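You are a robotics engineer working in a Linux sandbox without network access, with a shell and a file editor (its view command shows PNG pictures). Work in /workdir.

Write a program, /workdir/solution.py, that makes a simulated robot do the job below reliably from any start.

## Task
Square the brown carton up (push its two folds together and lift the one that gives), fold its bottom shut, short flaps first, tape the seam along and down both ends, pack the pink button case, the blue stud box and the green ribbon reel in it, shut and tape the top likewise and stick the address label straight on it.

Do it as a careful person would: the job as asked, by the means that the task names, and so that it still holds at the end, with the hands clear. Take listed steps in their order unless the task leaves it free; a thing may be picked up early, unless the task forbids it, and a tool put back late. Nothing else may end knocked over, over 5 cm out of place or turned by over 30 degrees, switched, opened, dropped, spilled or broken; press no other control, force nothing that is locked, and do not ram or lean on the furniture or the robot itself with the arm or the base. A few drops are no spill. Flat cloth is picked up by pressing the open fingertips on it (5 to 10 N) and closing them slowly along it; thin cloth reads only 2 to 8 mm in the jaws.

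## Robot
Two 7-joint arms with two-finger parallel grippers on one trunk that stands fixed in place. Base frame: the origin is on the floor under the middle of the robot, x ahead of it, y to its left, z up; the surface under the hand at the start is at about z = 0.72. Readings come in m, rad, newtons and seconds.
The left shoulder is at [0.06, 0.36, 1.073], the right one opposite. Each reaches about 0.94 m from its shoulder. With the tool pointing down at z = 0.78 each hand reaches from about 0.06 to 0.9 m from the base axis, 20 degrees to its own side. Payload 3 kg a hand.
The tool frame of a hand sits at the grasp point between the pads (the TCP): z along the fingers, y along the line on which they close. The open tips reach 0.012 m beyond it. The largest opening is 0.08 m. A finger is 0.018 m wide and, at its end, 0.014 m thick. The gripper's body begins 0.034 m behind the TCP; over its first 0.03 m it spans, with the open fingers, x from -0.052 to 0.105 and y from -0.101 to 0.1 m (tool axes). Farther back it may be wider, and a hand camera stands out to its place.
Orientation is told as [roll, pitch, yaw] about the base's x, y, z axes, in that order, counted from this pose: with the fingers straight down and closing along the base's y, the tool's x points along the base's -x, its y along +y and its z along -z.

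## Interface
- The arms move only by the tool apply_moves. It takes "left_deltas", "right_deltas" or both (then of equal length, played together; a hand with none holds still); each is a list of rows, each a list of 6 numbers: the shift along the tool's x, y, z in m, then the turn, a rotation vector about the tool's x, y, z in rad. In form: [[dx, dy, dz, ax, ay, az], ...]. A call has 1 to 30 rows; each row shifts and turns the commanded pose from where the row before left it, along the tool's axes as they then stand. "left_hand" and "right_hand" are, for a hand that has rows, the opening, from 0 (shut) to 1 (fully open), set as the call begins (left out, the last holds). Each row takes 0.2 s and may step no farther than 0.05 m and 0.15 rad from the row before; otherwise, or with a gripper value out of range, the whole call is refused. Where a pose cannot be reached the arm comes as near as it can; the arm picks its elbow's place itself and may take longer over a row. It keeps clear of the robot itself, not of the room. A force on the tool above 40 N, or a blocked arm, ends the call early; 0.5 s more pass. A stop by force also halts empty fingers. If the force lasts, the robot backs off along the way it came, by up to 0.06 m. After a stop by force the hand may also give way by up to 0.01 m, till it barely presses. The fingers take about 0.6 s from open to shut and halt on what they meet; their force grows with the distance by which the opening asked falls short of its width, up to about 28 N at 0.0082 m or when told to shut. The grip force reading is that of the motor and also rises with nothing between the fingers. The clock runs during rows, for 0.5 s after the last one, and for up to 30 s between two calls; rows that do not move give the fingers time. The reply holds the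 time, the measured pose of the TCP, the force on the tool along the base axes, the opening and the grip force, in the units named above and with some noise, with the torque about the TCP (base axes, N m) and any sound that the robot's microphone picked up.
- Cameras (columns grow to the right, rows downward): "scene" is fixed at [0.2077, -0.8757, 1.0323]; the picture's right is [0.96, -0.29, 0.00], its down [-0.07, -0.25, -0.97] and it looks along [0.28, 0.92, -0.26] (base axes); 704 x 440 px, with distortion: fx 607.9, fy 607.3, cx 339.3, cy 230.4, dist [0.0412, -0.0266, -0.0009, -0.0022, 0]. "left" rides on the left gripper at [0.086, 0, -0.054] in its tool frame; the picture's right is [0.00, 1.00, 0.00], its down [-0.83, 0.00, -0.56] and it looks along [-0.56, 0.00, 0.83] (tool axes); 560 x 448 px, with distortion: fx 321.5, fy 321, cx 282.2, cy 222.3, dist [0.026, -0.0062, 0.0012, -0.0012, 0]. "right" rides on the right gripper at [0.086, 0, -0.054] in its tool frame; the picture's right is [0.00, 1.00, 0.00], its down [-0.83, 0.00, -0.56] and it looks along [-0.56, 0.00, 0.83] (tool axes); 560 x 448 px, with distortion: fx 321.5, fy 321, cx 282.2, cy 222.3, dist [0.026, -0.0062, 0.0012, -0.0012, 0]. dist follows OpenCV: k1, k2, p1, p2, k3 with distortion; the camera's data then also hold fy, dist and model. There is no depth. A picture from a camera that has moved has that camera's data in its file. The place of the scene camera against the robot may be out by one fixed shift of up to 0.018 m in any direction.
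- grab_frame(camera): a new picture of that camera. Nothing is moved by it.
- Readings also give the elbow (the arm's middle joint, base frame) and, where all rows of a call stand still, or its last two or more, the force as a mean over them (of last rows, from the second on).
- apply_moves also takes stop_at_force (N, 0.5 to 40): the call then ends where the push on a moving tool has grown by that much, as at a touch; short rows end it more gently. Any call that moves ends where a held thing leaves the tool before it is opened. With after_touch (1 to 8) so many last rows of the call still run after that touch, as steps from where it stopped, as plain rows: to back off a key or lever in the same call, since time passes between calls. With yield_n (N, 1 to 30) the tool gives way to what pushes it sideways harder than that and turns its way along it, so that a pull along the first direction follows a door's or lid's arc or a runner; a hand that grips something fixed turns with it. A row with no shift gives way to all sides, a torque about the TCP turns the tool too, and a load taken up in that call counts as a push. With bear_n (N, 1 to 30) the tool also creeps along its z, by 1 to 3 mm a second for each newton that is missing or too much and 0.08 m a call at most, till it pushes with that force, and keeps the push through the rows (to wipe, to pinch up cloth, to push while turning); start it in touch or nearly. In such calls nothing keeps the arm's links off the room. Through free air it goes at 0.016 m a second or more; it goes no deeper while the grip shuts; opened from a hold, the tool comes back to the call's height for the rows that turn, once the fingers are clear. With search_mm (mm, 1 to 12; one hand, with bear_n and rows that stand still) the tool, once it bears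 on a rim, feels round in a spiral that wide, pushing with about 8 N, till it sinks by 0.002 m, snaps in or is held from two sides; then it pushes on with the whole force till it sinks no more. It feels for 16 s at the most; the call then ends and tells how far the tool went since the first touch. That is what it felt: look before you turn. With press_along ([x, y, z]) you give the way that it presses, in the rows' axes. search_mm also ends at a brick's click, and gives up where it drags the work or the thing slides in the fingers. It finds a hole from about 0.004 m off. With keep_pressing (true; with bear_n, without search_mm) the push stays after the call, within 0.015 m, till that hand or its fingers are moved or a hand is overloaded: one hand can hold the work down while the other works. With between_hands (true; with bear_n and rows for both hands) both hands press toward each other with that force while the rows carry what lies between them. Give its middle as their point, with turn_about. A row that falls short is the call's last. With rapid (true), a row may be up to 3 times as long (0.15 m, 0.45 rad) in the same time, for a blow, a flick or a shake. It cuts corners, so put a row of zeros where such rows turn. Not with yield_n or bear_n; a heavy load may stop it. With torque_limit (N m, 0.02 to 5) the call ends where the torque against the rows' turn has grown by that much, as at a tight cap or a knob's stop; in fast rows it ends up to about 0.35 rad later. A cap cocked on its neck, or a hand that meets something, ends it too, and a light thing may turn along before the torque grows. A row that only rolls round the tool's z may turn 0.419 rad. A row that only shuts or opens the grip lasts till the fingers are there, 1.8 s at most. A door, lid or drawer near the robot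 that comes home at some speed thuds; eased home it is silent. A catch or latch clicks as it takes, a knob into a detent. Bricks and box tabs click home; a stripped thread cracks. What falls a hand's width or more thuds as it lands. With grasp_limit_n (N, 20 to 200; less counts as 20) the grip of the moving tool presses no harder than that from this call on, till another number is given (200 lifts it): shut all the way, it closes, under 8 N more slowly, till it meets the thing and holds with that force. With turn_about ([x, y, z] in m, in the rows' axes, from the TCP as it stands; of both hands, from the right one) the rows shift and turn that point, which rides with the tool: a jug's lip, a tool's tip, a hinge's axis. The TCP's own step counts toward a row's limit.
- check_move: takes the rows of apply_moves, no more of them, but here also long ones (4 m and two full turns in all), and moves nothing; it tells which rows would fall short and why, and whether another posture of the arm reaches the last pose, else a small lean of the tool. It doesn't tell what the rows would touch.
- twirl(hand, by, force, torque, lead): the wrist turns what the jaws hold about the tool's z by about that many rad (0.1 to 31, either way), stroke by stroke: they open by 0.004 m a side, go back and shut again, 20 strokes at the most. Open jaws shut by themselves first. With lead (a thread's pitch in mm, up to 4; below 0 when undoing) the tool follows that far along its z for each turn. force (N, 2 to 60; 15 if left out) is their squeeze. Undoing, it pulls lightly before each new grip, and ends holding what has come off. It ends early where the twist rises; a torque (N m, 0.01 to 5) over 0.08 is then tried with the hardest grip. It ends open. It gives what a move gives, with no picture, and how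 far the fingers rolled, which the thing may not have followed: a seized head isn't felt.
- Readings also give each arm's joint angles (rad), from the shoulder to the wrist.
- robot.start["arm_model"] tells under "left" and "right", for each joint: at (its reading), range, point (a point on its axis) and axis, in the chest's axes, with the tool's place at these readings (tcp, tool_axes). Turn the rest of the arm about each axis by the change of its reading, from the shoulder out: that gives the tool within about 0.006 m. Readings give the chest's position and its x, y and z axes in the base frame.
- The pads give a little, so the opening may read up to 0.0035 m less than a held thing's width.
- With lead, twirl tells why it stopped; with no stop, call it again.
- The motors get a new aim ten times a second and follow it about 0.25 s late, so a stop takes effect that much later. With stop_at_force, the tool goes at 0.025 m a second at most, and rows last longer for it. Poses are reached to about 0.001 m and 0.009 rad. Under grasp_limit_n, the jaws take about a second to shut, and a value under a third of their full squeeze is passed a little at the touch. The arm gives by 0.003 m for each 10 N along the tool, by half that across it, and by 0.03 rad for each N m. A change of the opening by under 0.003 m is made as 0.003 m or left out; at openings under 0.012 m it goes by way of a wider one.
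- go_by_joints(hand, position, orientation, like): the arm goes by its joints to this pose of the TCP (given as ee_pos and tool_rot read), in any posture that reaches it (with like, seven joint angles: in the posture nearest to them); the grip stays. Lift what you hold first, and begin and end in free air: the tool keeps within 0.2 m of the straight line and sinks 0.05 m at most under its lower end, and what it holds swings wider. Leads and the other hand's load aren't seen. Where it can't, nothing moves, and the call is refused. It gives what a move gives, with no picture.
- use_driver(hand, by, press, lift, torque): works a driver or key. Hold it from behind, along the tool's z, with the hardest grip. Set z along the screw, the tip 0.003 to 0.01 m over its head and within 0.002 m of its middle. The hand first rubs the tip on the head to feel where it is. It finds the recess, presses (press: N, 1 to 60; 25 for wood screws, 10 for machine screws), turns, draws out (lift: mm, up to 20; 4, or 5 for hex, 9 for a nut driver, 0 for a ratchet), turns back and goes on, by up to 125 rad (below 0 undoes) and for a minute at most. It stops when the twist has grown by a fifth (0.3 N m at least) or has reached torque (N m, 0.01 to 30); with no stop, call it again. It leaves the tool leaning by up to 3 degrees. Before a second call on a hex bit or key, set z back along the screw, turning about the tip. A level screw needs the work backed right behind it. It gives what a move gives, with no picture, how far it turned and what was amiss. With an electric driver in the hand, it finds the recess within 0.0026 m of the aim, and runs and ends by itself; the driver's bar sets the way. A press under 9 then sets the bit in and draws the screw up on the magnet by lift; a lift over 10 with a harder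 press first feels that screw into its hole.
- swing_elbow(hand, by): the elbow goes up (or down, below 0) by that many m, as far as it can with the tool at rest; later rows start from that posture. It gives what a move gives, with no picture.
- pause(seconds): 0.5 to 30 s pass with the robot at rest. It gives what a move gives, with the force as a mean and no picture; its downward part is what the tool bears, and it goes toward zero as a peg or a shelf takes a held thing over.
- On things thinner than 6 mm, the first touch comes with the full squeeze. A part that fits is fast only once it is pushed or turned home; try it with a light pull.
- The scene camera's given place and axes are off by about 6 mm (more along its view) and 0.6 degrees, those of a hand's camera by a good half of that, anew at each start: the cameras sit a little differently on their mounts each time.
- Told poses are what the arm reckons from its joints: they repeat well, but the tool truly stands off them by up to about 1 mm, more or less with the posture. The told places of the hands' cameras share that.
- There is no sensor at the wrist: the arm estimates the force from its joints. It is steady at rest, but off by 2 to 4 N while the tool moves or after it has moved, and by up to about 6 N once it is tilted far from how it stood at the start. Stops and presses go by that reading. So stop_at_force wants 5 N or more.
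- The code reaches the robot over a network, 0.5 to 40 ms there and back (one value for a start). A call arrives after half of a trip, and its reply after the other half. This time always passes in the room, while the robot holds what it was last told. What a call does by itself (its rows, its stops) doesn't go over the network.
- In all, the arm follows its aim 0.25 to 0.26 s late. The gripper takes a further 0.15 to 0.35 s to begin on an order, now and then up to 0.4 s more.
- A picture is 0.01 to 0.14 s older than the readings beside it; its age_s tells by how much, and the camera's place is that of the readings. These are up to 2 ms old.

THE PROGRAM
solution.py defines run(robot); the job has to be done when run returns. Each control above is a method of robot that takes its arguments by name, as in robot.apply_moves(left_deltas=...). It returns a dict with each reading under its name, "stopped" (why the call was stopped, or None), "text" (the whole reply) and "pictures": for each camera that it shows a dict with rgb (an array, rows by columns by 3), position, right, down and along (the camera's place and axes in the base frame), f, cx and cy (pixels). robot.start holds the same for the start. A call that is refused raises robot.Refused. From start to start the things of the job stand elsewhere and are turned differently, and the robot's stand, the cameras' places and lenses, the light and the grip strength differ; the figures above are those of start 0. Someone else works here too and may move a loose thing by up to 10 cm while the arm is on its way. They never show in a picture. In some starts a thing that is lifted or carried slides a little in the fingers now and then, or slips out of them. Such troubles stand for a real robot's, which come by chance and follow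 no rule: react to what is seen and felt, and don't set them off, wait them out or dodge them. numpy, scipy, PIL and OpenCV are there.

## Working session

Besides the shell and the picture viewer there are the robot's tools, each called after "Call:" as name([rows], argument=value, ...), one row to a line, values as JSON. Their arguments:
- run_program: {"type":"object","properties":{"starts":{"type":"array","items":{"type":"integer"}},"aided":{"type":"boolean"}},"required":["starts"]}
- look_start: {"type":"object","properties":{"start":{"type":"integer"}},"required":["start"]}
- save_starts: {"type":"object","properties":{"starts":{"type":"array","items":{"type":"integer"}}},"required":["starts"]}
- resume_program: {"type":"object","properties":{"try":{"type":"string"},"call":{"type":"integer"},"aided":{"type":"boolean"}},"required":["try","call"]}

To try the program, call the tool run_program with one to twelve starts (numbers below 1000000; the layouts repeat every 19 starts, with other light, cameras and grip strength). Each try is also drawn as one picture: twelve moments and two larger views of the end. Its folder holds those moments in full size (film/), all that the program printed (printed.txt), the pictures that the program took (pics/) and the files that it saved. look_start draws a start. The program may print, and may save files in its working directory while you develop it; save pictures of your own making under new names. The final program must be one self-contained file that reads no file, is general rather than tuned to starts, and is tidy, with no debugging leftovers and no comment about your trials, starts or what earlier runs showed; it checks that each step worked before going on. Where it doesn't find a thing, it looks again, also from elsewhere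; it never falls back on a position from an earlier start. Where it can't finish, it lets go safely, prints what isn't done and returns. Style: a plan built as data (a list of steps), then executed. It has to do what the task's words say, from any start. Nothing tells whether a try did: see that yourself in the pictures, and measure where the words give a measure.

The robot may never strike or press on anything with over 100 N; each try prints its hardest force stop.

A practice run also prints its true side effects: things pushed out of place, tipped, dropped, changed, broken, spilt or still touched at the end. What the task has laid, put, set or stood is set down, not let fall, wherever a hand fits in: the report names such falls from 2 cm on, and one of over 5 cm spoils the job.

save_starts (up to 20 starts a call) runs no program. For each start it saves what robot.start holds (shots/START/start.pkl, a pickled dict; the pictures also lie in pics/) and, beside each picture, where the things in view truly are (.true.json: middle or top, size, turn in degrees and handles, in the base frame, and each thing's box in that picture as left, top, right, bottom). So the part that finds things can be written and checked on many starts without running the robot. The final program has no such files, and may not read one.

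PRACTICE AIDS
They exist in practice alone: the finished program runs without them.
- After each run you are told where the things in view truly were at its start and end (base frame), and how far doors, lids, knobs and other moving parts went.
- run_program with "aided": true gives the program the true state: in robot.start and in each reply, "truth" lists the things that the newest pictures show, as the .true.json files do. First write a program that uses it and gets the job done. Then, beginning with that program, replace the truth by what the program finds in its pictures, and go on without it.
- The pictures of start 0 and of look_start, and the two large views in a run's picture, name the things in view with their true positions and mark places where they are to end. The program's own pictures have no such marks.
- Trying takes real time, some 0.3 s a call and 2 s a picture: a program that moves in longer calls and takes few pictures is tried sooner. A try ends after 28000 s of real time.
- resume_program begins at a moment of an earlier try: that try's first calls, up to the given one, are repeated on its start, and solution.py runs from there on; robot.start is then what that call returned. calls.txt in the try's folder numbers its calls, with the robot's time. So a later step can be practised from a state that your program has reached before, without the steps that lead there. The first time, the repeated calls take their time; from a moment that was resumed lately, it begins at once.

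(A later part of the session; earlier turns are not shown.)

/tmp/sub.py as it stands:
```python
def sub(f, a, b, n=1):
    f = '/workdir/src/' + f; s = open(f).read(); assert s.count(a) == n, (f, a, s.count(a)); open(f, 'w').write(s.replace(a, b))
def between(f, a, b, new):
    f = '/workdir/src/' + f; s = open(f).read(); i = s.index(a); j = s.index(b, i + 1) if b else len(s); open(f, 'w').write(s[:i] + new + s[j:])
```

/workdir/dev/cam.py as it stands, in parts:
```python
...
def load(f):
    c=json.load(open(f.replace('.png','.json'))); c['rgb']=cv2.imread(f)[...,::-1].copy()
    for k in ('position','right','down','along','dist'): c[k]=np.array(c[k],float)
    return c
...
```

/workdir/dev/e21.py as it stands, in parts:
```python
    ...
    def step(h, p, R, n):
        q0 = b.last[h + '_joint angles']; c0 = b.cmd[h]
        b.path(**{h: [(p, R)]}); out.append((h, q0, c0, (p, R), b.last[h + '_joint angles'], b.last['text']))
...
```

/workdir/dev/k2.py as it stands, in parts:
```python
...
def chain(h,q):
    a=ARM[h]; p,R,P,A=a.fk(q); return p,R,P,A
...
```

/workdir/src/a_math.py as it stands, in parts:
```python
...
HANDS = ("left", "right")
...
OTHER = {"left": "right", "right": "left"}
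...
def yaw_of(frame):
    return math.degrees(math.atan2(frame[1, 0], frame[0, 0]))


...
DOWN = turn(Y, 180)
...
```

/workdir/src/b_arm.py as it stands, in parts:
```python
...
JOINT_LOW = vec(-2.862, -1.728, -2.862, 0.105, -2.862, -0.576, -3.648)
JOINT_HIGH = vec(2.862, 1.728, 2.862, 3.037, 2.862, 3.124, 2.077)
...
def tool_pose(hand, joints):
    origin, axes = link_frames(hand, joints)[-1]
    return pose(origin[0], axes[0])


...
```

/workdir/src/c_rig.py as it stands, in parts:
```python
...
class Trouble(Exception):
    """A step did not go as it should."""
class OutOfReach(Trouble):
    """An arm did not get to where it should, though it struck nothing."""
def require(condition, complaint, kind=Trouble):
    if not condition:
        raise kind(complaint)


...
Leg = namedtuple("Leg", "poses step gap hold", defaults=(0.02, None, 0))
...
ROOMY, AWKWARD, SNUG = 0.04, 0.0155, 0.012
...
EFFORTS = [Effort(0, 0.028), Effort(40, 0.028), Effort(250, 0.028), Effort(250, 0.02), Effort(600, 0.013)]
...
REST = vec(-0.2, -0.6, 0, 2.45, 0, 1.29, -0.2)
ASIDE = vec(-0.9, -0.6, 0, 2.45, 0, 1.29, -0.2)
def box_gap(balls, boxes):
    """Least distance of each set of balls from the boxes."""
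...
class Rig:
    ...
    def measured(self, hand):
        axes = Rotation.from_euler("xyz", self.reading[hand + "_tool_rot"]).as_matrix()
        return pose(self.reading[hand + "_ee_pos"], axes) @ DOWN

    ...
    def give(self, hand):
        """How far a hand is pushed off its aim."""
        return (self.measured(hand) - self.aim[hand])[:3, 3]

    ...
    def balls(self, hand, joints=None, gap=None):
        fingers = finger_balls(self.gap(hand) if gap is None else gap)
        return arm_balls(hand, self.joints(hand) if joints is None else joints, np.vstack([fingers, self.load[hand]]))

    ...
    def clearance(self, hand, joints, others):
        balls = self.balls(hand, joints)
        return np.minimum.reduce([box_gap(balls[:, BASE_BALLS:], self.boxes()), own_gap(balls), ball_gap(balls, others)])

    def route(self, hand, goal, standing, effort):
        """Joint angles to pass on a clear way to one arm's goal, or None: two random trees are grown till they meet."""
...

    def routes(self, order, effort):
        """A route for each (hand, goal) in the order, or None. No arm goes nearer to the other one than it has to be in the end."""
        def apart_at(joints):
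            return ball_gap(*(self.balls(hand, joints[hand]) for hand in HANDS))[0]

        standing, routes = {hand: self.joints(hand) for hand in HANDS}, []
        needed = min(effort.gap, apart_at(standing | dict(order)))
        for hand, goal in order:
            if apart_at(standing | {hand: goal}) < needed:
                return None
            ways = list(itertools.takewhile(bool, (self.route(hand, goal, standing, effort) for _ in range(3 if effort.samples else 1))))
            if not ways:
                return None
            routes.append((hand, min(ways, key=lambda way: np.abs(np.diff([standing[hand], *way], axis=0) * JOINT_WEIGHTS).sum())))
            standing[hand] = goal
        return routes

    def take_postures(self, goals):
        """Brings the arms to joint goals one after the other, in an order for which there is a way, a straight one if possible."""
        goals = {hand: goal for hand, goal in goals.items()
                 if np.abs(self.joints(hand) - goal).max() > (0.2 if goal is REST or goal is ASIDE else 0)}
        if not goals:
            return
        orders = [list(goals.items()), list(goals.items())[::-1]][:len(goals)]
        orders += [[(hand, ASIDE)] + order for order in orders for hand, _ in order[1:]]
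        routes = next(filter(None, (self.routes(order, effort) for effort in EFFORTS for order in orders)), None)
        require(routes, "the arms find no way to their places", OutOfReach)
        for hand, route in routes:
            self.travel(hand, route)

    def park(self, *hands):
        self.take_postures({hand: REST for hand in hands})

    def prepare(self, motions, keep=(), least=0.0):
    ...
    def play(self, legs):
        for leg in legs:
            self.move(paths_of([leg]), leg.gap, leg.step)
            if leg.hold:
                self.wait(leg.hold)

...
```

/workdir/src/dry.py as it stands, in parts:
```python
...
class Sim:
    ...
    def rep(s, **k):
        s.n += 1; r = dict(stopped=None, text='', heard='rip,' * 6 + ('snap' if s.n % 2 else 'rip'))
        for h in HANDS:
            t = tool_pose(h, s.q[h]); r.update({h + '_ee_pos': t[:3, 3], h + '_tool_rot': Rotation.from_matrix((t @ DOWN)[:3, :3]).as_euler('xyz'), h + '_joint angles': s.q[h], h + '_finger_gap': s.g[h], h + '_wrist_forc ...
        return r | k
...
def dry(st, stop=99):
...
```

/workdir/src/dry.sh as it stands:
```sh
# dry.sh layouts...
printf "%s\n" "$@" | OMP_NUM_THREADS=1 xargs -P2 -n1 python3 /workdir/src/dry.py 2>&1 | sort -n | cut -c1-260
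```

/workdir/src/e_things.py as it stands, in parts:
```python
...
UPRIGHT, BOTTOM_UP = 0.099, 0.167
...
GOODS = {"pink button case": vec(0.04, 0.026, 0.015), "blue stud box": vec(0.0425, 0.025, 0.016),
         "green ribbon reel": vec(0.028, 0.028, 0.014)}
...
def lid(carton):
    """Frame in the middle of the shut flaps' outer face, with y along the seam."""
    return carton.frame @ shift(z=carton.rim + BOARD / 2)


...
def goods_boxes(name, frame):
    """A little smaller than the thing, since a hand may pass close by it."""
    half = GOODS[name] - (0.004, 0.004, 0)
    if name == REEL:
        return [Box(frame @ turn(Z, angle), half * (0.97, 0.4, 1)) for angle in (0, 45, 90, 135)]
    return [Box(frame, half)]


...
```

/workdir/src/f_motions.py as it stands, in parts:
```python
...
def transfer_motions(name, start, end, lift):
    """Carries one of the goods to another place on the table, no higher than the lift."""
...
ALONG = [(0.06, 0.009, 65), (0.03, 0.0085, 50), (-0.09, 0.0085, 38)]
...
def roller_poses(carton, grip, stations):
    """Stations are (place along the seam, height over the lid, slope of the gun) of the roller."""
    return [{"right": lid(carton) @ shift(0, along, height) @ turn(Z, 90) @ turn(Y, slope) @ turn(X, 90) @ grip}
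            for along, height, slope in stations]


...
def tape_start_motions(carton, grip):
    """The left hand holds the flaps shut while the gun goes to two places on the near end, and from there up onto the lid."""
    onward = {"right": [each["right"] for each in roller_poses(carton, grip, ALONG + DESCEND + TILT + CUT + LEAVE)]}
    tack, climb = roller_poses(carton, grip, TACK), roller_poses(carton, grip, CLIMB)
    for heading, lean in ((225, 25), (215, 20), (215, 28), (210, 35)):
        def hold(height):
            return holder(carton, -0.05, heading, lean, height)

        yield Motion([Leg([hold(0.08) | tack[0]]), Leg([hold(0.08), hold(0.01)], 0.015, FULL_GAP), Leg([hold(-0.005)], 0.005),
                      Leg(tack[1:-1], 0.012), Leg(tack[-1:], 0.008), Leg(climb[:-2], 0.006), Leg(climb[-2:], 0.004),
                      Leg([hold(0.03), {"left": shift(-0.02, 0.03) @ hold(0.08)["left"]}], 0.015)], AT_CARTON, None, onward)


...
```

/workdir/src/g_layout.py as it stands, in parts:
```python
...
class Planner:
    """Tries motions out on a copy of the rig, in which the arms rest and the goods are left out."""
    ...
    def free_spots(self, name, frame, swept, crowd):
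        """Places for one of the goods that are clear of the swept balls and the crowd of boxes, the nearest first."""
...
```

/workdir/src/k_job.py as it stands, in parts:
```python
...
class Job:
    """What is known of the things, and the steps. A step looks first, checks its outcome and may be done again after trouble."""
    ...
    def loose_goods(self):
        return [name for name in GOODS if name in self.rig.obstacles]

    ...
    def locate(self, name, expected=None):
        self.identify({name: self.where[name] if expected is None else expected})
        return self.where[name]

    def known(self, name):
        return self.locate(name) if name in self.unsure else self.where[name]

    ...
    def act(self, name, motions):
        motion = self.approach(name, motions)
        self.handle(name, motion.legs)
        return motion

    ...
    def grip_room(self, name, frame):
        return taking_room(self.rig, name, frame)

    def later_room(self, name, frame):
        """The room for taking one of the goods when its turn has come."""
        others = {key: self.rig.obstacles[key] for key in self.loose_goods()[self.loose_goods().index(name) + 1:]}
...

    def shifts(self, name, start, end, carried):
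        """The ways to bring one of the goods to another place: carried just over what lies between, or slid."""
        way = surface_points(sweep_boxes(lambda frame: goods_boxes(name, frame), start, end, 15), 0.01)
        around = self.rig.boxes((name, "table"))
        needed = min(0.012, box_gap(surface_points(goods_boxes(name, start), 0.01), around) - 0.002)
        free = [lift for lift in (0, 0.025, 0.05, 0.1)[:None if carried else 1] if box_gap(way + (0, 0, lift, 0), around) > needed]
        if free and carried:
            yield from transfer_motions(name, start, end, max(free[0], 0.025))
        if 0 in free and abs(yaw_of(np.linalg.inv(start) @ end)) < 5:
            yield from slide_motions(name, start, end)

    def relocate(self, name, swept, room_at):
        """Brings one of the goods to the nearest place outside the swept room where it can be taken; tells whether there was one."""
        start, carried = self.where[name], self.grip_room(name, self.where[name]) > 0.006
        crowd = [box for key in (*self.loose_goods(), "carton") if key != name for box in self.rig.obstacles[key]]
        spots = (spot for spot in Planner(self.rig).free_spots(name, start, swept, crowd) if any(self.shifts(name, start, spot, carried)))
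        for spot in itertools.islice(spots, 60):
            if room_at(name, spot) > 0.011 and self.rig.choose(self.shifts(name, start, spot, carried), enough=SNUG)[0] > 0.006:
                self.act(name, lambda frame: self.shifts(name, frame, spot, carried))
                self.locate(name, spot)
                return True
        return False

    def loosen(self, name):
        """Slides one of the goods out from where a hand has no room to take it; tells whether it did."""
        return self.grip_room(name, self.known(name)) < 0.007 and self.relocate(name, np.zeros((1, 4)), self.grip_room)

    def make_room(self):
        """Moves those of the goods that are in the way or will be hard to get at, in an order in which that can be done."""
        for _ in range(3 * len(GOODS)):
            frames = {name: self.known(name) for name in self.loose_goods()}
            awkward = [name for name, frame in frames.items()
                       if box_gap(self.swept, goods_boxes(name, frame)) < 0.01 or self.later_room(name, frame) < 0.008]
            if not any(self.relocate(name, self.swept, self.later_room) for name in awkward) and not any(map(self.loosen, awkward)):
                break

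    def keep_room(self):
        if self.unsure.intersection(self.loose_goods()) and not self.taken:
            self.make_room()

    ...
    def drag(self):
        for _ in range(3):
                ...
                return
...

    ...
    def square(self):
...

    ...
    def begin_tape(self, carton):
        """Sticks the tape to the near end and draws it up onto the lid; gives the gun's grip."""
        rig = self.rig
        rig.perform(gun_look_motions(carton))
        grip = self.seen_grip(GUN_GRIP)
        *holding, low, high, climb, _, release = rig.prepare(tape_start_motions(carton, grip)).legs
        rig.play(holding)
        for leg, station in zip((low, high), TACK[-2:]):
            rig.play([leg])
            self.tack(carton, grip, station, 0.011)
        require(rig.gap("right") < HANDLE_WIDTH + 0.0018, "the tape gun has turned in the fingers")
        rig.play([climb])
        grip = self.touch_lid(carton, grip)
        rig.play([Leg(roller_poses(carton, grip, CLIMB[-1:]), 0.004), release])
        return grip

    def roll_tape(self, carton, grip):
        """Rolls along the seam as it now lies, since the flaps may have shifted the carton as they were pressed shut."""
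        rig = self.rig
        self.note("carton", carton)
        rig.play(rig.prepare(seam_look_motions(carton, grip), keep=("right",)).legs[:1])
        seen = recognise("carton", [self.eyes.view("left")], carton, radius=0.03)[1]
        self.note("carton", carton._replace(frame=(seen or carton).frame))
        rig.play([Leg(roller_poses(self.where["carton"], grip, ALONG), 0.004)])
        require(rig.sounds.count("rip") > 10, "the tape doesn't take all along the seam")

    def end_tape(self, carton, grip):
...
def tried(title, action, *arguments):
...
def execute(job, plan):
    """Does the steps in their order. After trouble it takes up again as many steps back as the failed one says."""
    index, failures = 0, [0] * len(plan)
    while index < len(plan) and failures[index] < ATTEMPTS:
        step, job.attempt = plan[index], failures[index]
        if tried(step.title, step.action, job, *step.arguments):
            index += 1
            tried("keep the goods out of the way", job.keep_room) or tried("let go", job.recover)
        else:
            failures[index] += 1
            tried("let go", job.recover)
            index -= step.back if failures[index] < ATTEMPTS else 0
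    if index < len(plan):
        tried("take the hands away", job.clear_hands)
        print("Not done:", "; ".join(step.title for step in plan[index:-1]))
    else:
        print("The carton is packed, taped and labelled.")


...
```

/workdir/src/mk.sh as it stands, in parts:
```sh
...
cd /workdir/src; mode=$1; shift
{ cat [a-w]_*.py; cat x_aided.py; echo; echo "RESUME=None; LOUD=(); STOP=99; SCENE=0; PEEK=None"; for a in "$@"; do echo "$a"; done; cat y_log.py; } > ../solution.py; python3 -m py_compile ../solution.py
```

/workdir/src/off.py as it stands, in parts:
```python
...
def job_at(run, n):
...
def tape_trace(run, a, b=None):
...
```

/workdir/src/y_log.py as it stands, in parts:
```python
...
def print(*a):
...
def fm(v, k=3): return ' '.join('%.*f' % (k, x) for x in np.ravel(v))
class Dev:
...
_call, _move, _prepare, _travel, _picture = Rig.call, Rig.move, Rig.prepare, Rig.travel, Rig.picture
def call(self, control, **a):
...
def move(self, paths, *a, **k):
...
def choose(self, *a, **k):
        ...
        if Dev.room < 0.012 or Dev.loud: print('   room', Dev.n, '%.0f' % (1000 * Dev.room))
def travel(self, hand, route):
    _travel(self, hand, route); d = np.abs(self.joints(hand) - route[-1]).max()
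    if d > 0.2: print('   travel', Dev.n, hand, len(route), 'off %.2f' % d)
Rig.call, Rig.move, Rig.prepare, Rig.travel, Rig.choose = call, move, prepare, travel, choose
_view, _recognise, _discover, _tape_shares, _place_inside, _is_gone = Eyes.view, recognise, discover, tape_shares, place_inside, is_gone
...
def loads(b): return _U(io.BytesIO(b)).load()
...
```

```bash
cd /workdir; cat > /tmp/ed.py <<'E'
exec(open('/tmp/sub.py').read())
sub('f_motions.py', '''    """The left hand holds the flaps shut while the gun goes to two places on the near end, and from there up onto the lid."""
''', '''    """The left hand holds the flaps shut while the gun goes to two places on the near end, and from there up onto the lid.

    The top flaps spring back farther than the bottom ones, so the fingers have to meet them farther from the seam.
    """
''')
sub('f_motions.py', '''    for heading, lean in ((225, 25), (215, 20), (215, 28), (210, 35)):
''', '''    narrower = ((225, 35), (220, 30), (220, 36)) if carton.rim == UPRIGHT else ((215, 20), (215, 28), (210, 35))
    for heading, lean in ((225, 25), *narrower):
''')
sub('k_job.py', '''        rig.play(holding)
''', '''        rig.play(holding)
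        require(rig.give("left")[2] < 0.008, "the flaps don't go down under the fingers")
''')
sub('k_job.py', '''        rig.play([Leg(roller_poses(self.where["carton"], grip, ALONG), 0.004)])
        require(rig.sounds.count("rip") > 10, "the tape doesn't take all along the seam")
''', '''        for stations, rips in ((ALONG[:2], 2), (ALONG[2:], 10)):
            rig.play([Leg(roller_poses(self.where["carton"], grip, stations), 0.004)])
            require(rig.sounds.count("rip") > rips, "the tape doesn't take all along the seam")
''')
between('c_rig.py', '    def travel(self, hand, route):', '    def routes(self, order, effort):', '''    def stride(self, hand, joints):
        """Goes by the joints, or by rows where that is refused."""
        target = tool_pose(hand, joints)
        try:
            reply = self.call("go_by_joints", hand=hand, position=target[:3, 3].tolist(), like=joints.tolist(),
                              orientation=Rotation.from_matrix((target @ DOWN)[:3, :3]).as_euler("xyz").tolist())
        except Trouble:
            self.move({hand: [tool_pose(hand, between) for between in np.linspace(self.joints(hand), joints, 10)[1:]]})
            return
        if reply["stopped"]:
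            self.aim = {each: self.measured(each) for each in HANDS}
            raise Trouble(reply["stopped"])
        self.aim[hand] = target

    def travel(self, hand, route):
        """Follows a route in short strides; gives False where the arm has taken a posture from which the way on is not clear."""
        others = self.balls(OTHER[hand])[0]
        needed = min(0.014, *self.clearance(hand, np.array([self.joints(hand), route[-1]]), others)) - 0.006
        for end in route:
            strides = np.linspace(self.joints(hand), end, math.ceil(np.abs(end - self.joints(hand)).max()) + 1)[1:]
            for joints in np.clip(strides, JOINT_LOW + 0.2, JOINT_HIGH - 0.2):
                if self.clearance(hand, np.linspace(self.joints(hand), joints, 25), others).min() < needed:
                    return False
                self.stride(hand, joints)
        return True

''')
between('c_rig.py', '    def take_postures(self, goals):', '    def park(self', '''    def take_postures(self, goals):
        """Brings the arms to joint goals one after the other, in an order for which there is a way, a straight one if possible."""
        for _ in range(5):
            moves = [(hand, goal) for hand, goal in goals.items()
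                     if np.abs(self.joints(hand) - goal).max() > (0.2 if goal is REST or goal is ASIDE else 0)]
            if not moves:
                return
            orders = [moves, moves[::-1]][:len(moves)]
            orders += [[(hand, ASIDE)] + order for order in orders for hand, _ in order[1:]]
            routes = next(filter(None, (self.routes(order, effort) for effort in EFFORTS for order in orders)), None)
            require(routes, "the arms find no way to their places", OutOfReach)
            if all(self.travel(hand, route) for hand, route in routes):
                return
        raise OutOfReach("the arms don't keep to their ways")

''')
sub('k_job.py', '''        if free and carried:
            yield from transfer_motions(name, start, end, max(free[0], 0.025))
''', '''        for lift in filter(None, free):
            yield from transfer_motions(name, start, end, lift)
''')
between('k_job.py', '    def relocate(self', '    def loosen(self', '''    def relocate(self, name, swept, room_at, room=0.011):
        """Brings one of the goods to the nearest place outside the swept room where it can be taken; tells whether there was one."""
        start, carried = self.where[name], self.grip_room(name, self.where[name]) > room - 0.005
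        crowd = [box for key in (*self.loose_goods(), "carton") if key != name for box in self.rig.obstacles[key]]
        for spot in Planner(self.rig).free_spots(name, start, swept, crowd):
            motions = functools.partial(self.shifts, name, end=spot, carried=carried)
            if any(motions(start)) and room_at(name, spot) > room and self.rig.choose(motions(start), enough=SNUG)[0] > room - 0.005:
                self.act(name, motions)
                self.locate(name, spot)
                return True
        return False

''')
between('k_job.py', '    def make_room(self):', '    def keep_room(self):', '''    def make_room(self):
        """Moves those of the goods that are in the way or will be hard to get at, in an order in which that can be done."""
        for _ in range(3 * len(GOODS)):
            frames = {name: self.known(name) for name in self.loose_goods()}
            gaps = {name: box_gap(self.swept, goods_boxes(name, frame)) for name, frame in frames.items()}
            awkward = [name for name, frame in frames.items() if gaps[name] < 0.01 or self.later_room(name, frame) < 0.008]
            moves = itertools.chain((self.relocate(name, self.swept, self.later_room) for name in awkward), map(self.loosen, awkward),
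                                    (self.relocate(name, self.swept, self.later_room, 0.006) for name in awkward if gaps[name] < 0.005))
            if not any(moves):
                break

''')
sub('k_job.py', '''        if tried(step.title, step.action, job, *step.arguments):
            index += 1
            tried("keep the goods out of the way", job.keep_room) or tried("let go", job.recover)
''', '''        if not tried("keep the goods out of the way", job.keep_room):
            tried("let go", job.recover)
        if tried(step.title, step.action, job, *step.arguments):
            index += 1
''')
sub('y_log.py', '''    _travel(self, hand, route); d = np.abs(self.joints(hand) - route[-1]).max()
    if d > 0.2: print('   travel', Dev.n, hand, len(route), 'off %.2f' % d)
''', '''    ok = _travel(self, hand, route); d = np.abs(self.joints(hand) - route[-1]).max()
    if d > 0.2 or not ok: print('   travel', Dev.n, hand, len(route), 'off %.2f' % d, '' if ok else 'REPLAN')
    return ok
''')
E
cat /tmp/sub.py; python3 /tmp/ed.py; cat > /tmp/a.py <<'E'
exec(open('/workdir/src/off.py').read())
S = pickle.load(open('/workdir/runs/116_start76/states.pkl', 'rb')); n = [n for n, (t, b) in sorted(S.items()) if loads(b)['index'] == 21][0]
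tape_trace('116_start76', n)
E
python3 /tmp/a.py | cut -c1-140 | tail -32
```

```text
def sub(f, a, b, n=1):
    f = '/workdir/src/' + f; s = open(f).read(); assert s.count(a) == n, (f, a, s.count(a)); open(f, 'w').write(s.replace(a, b))
def between(f, a, b, new):
    f = '/workdir/src/' + f; s = open(f).read(); i = s.index(a); j = s.index(b, i + 1) if b else len(s); open(f, 'w').write(s[:i] + new + s[j:])
503 roller -1 135 41 aim 136 41 slope 96 F -4 -1 -4 g 0.0219 FL -1 -1 2 
513 roller -1 136 40 aim 135 40 slope 96 F -4 -3 -2 g 0.0219 FL -1 0 1 
514 roller -1 136 40 aim 135 40 slope 96 F -4 -3 -3 g 0.0219 FL -1 1 8 
515 roller -1 136 40 aim 135 40 slope 96 F -4 -3 -2 g 0.0219 FL -2 1 11 
516 roller -0 123 -43 aim 123 -42 slope 106 F -3 -3 -4 g 0.0219 FL -1 1 10 
517 roller -0 119 -44 aim 112 -43 slope 104 F -4 4 -3 g 0.0219 FL -1 -0 10 rip
518 roller 0 123 -42 aim 123 -42 slope 106 F -4 -4 -3 g 0.0219 FL -1 0 10 
519 roller 0 123 -14 aim 123 -14 slope 106 F -3 -2 -7 g 0.0219 FL -1 0 10 
520 roller -1 119 -16 aim 112 -14 slope 104 F -6 3 -2 g 0.0219 FL -1 -1 10 rip
521 roller 1 122 -14 aim 123 -14 slope 106 F -3 -4 -3 g 0.0219 FL -1 -0 10 
522 roller -1 99 16 aim 100 16 slope 95 F -4 -1 -3 g 0.0219 FL -1 -0 9 
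523 roller -1 100 11 aim 100 9 slope 95 F -3 -3 2 g 0.0219 FL -0 -1 9 rip
524 roller 0 81 11 aim 80 8 slope 85 F -5 -2 5 g 0.0219 FL -0 -1 9 rip
525 roller 0 81 11 aim 80 8 slope 85 F -5 -2 6 g 0.0219 FL -1 1 -1 
528 roller 1 81 11 aim 80 8 slope 85 F -4 -1 8 g 0.0219 FL -1 -0 2 
530 roller 0 54 10 aim 47 6 slope 56 F -6 -2 9 g 0.0219 FL -1 -1 2 rip
531 roller -0 -26 10 aim -30 7 slope 43 F -5 -0 4 g 0.0219 FL -1 -0 2 rip, rip, rip, rip, rip
532 roller 1 -86 10 aim -89 8 slope 37 F -5 -1 2 g 0.0219 FL -2 -0 2 rip, rip, rip
535 roller 1 -86 10 aim -89 8 slope 37 F -5 -1 1 g 0.0219 FL -2 0 1 
536 roller 1 -86 10 aim -89 8 slope 37 F -4 -2 1 g 0.0219 FL -1 1 2 
537 roller 1 -86 10 aim -89 8 slope 37 F -4 -1 1 g 0.0219 FL -2 -1 10 
538 roller 1 -121 -28 aim -122 -27 slope 22 F -4 -4 -3 g 0.0219 FL -2 -1 11 rip
539 roller 0 -121 -42 aim -122 -41 slope 22 F -4 -2 -3 g 0.0219 FL -3 -0 11 
540 roller 0 -117 -46 aim -113 -41 slope 23 F -5 -11 -4 g 0.0219 FL -1 4 10 rip
541 roller 1 -120 -42 aim -122 -41 slope 22 F -4 -1 -2 g 0.0219 FL -2 4 11 
542 roller 0 -122 -43 aim -122 -42 slope 38 F -5 -3 -5 g 0.0219 FL -2 3 11 
543 roller 1 -118 -44 aim -116 -42 slope 46 F -5 -7 -6 g 0.0219 FL -1 4 10 
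544 roller -0 -119 -44 aim -116 -42 slope 51 F -5 -9 -3 g 0.0219 FL -1 3 10 snap
545 roller -1 -123 19 aim -124 19 slope 56 F -4 -3 -5 g 0.0219 FL -2 3 10 
546 roller -0 -123 18 aim -124 19 slope 56 F -4 -2 -5 g 0.0219 FL -1 -2 2 
547 roller -1 -27 99 aim -29 99 slope 60 F -4 -3 -3 g 0.0219 FL -1 -2 2 
```

```bash
cd /workdir; python3 - <<'E'
exec(open('/tmp/sub.py').read())
sub('k_job.py', "if self.unsure.intersection(self.loose_goods()) and not self.taken:", "if self.places and self.unsure.intersection(self.loose_goods()) and not self.taken:")
E
cat > /tmp/a.py <<'E'
import sys; args = sys.argv[1:]; sys.argv = sys.argv[:1]
exec(open('/workdir/src/dry.py').read())
def go(run, n, upto=4):
    global OUT; OUT = []
    job = job_at(run, n); rig = job.rig; sim = rig.robot = Sim(rig); sim.step = 1; rig.reading.update(sim.rep()); t = time.process_time(); rig.aim = dict(sim.aim)
    _loc = Job.locate
    job.locate = lambda name, expected=None: (name in GOODS and expected is not None and OUT.append('%s->%s %.0f' % (name[:4], fm(expected[:2, 3]), yaw_of(expected))), _loc(job, name, expected))[1]
    try:
        job.make_room(); job.drag(); job.square()
    except Trouble as e: OUT.append('FAIL %s' % e)
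    print(run, n, '%.0fs' % (time.process_time() - t), OUT, {k[:4]: '%.0f/%.0f' % (1000 * box_gap(job.swept, goods_boxes(k, job.where[k])), 1000 * job.later_room(k, job.where[k])) for k in GOODS}, flush=True)
for a in args: go(a.split(':')[0], int(a.split(':')[1]))
E
export OMP_NUM_THREADS=1; (python3 /tmp/a.py 116_start87:38 116_start87:48 116_start76:$(grep -o "== 1 @[0-9]*" runs/116_start76/log.txt | head -1 | cut -d@ -f2) > /tmp/o1 2>&1 & python3 /tmp/a.py 116_start94:37 116_start94:100 > /tmp/o2 2>&1; wait); cat /tmp/o1 /tmp/o2 | cut -c1-400
```

```text
116_start87 38 21s ['pink->0.409 -0.733 -8', 'blue->0.441 0.094 -8'] {'pink': '164/28', 'blue': '19/38', 'gree': '33/12'}
116_start87 48 22s ['pink->0.409 -0.733 -8'] {'pink': '164/28', 'blue': '18/38', 'gree': '33/12'}
116_start76 36 5s ['gree->0.592 -0.070 3'] {'pink': '18/28', 'blue': '25/16', 'gree': '23/13'}
116_start94 37 33s ['1:room 7', 'pink->0.588 -0.420 14', 'gree->0.605 -0.116 8', 'blue->0.420 0.031 -97', 'blue->0.300 -0.659 -97'] {'pink': '22/14', 'blue': '19/14', 'gree': '43/14'}
116_start94 100 17s ['blue->0.300 -0.658 -98'] {'pink': '22/14', 'blue': '19/14', 'gree': '44/16'}
```

```bash
cd /workdir; ls src; wc -l src/*.py; cat src/dry.sh; cat src/mk.sh
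```

```text
a_math.py
b_arm.py
c_rig.py
d_see.py
dry.py
dry.sh
e_things.py
f_motions.py
g_layout.py
h_eyes.py
k_job.py
lg.sh
mk.sh
off.py
old
sum.sh
truth19.pkl
x_aided.py
y_log.py
   110 src/a_math.py
   174 src/b_arm.py
   386 src/c_rig.py
   235 src/d_see.py
    75 src/dry.py
   161 src/e_things.py
   386 src/f_motions.py
   150 src/g_layout.py
   193 src/h_eyes.py
   509 src/k_job.py
   146 src/off.py
    45 src/x_aided.py
   144 src/y_log.py
  2714 total
# dry.sh layouts...
printf "%s\n" "$@" | OMP_NUM_THREADS=1 xargs -P2 -n1 python3 /workdir/src/dry.py 2>&1 | sort -n | cut -c1-260
# mk.sh aided|real [RESUME='082' LOUD=(3,) STOP=9 SCENE=1]
cd /workdir/src; mode=$1; shift
{ cat [a-w]_*.py; cat x_aided.py; echo; echo "RESUME=None; LOUD=(); STOP=99; SCENE=0; PEEK=None"; for a in "$@"; do echo "$a"; done; cat y_log.py; } > ../solution.py; python3 -m py_compile ../solution.py
```

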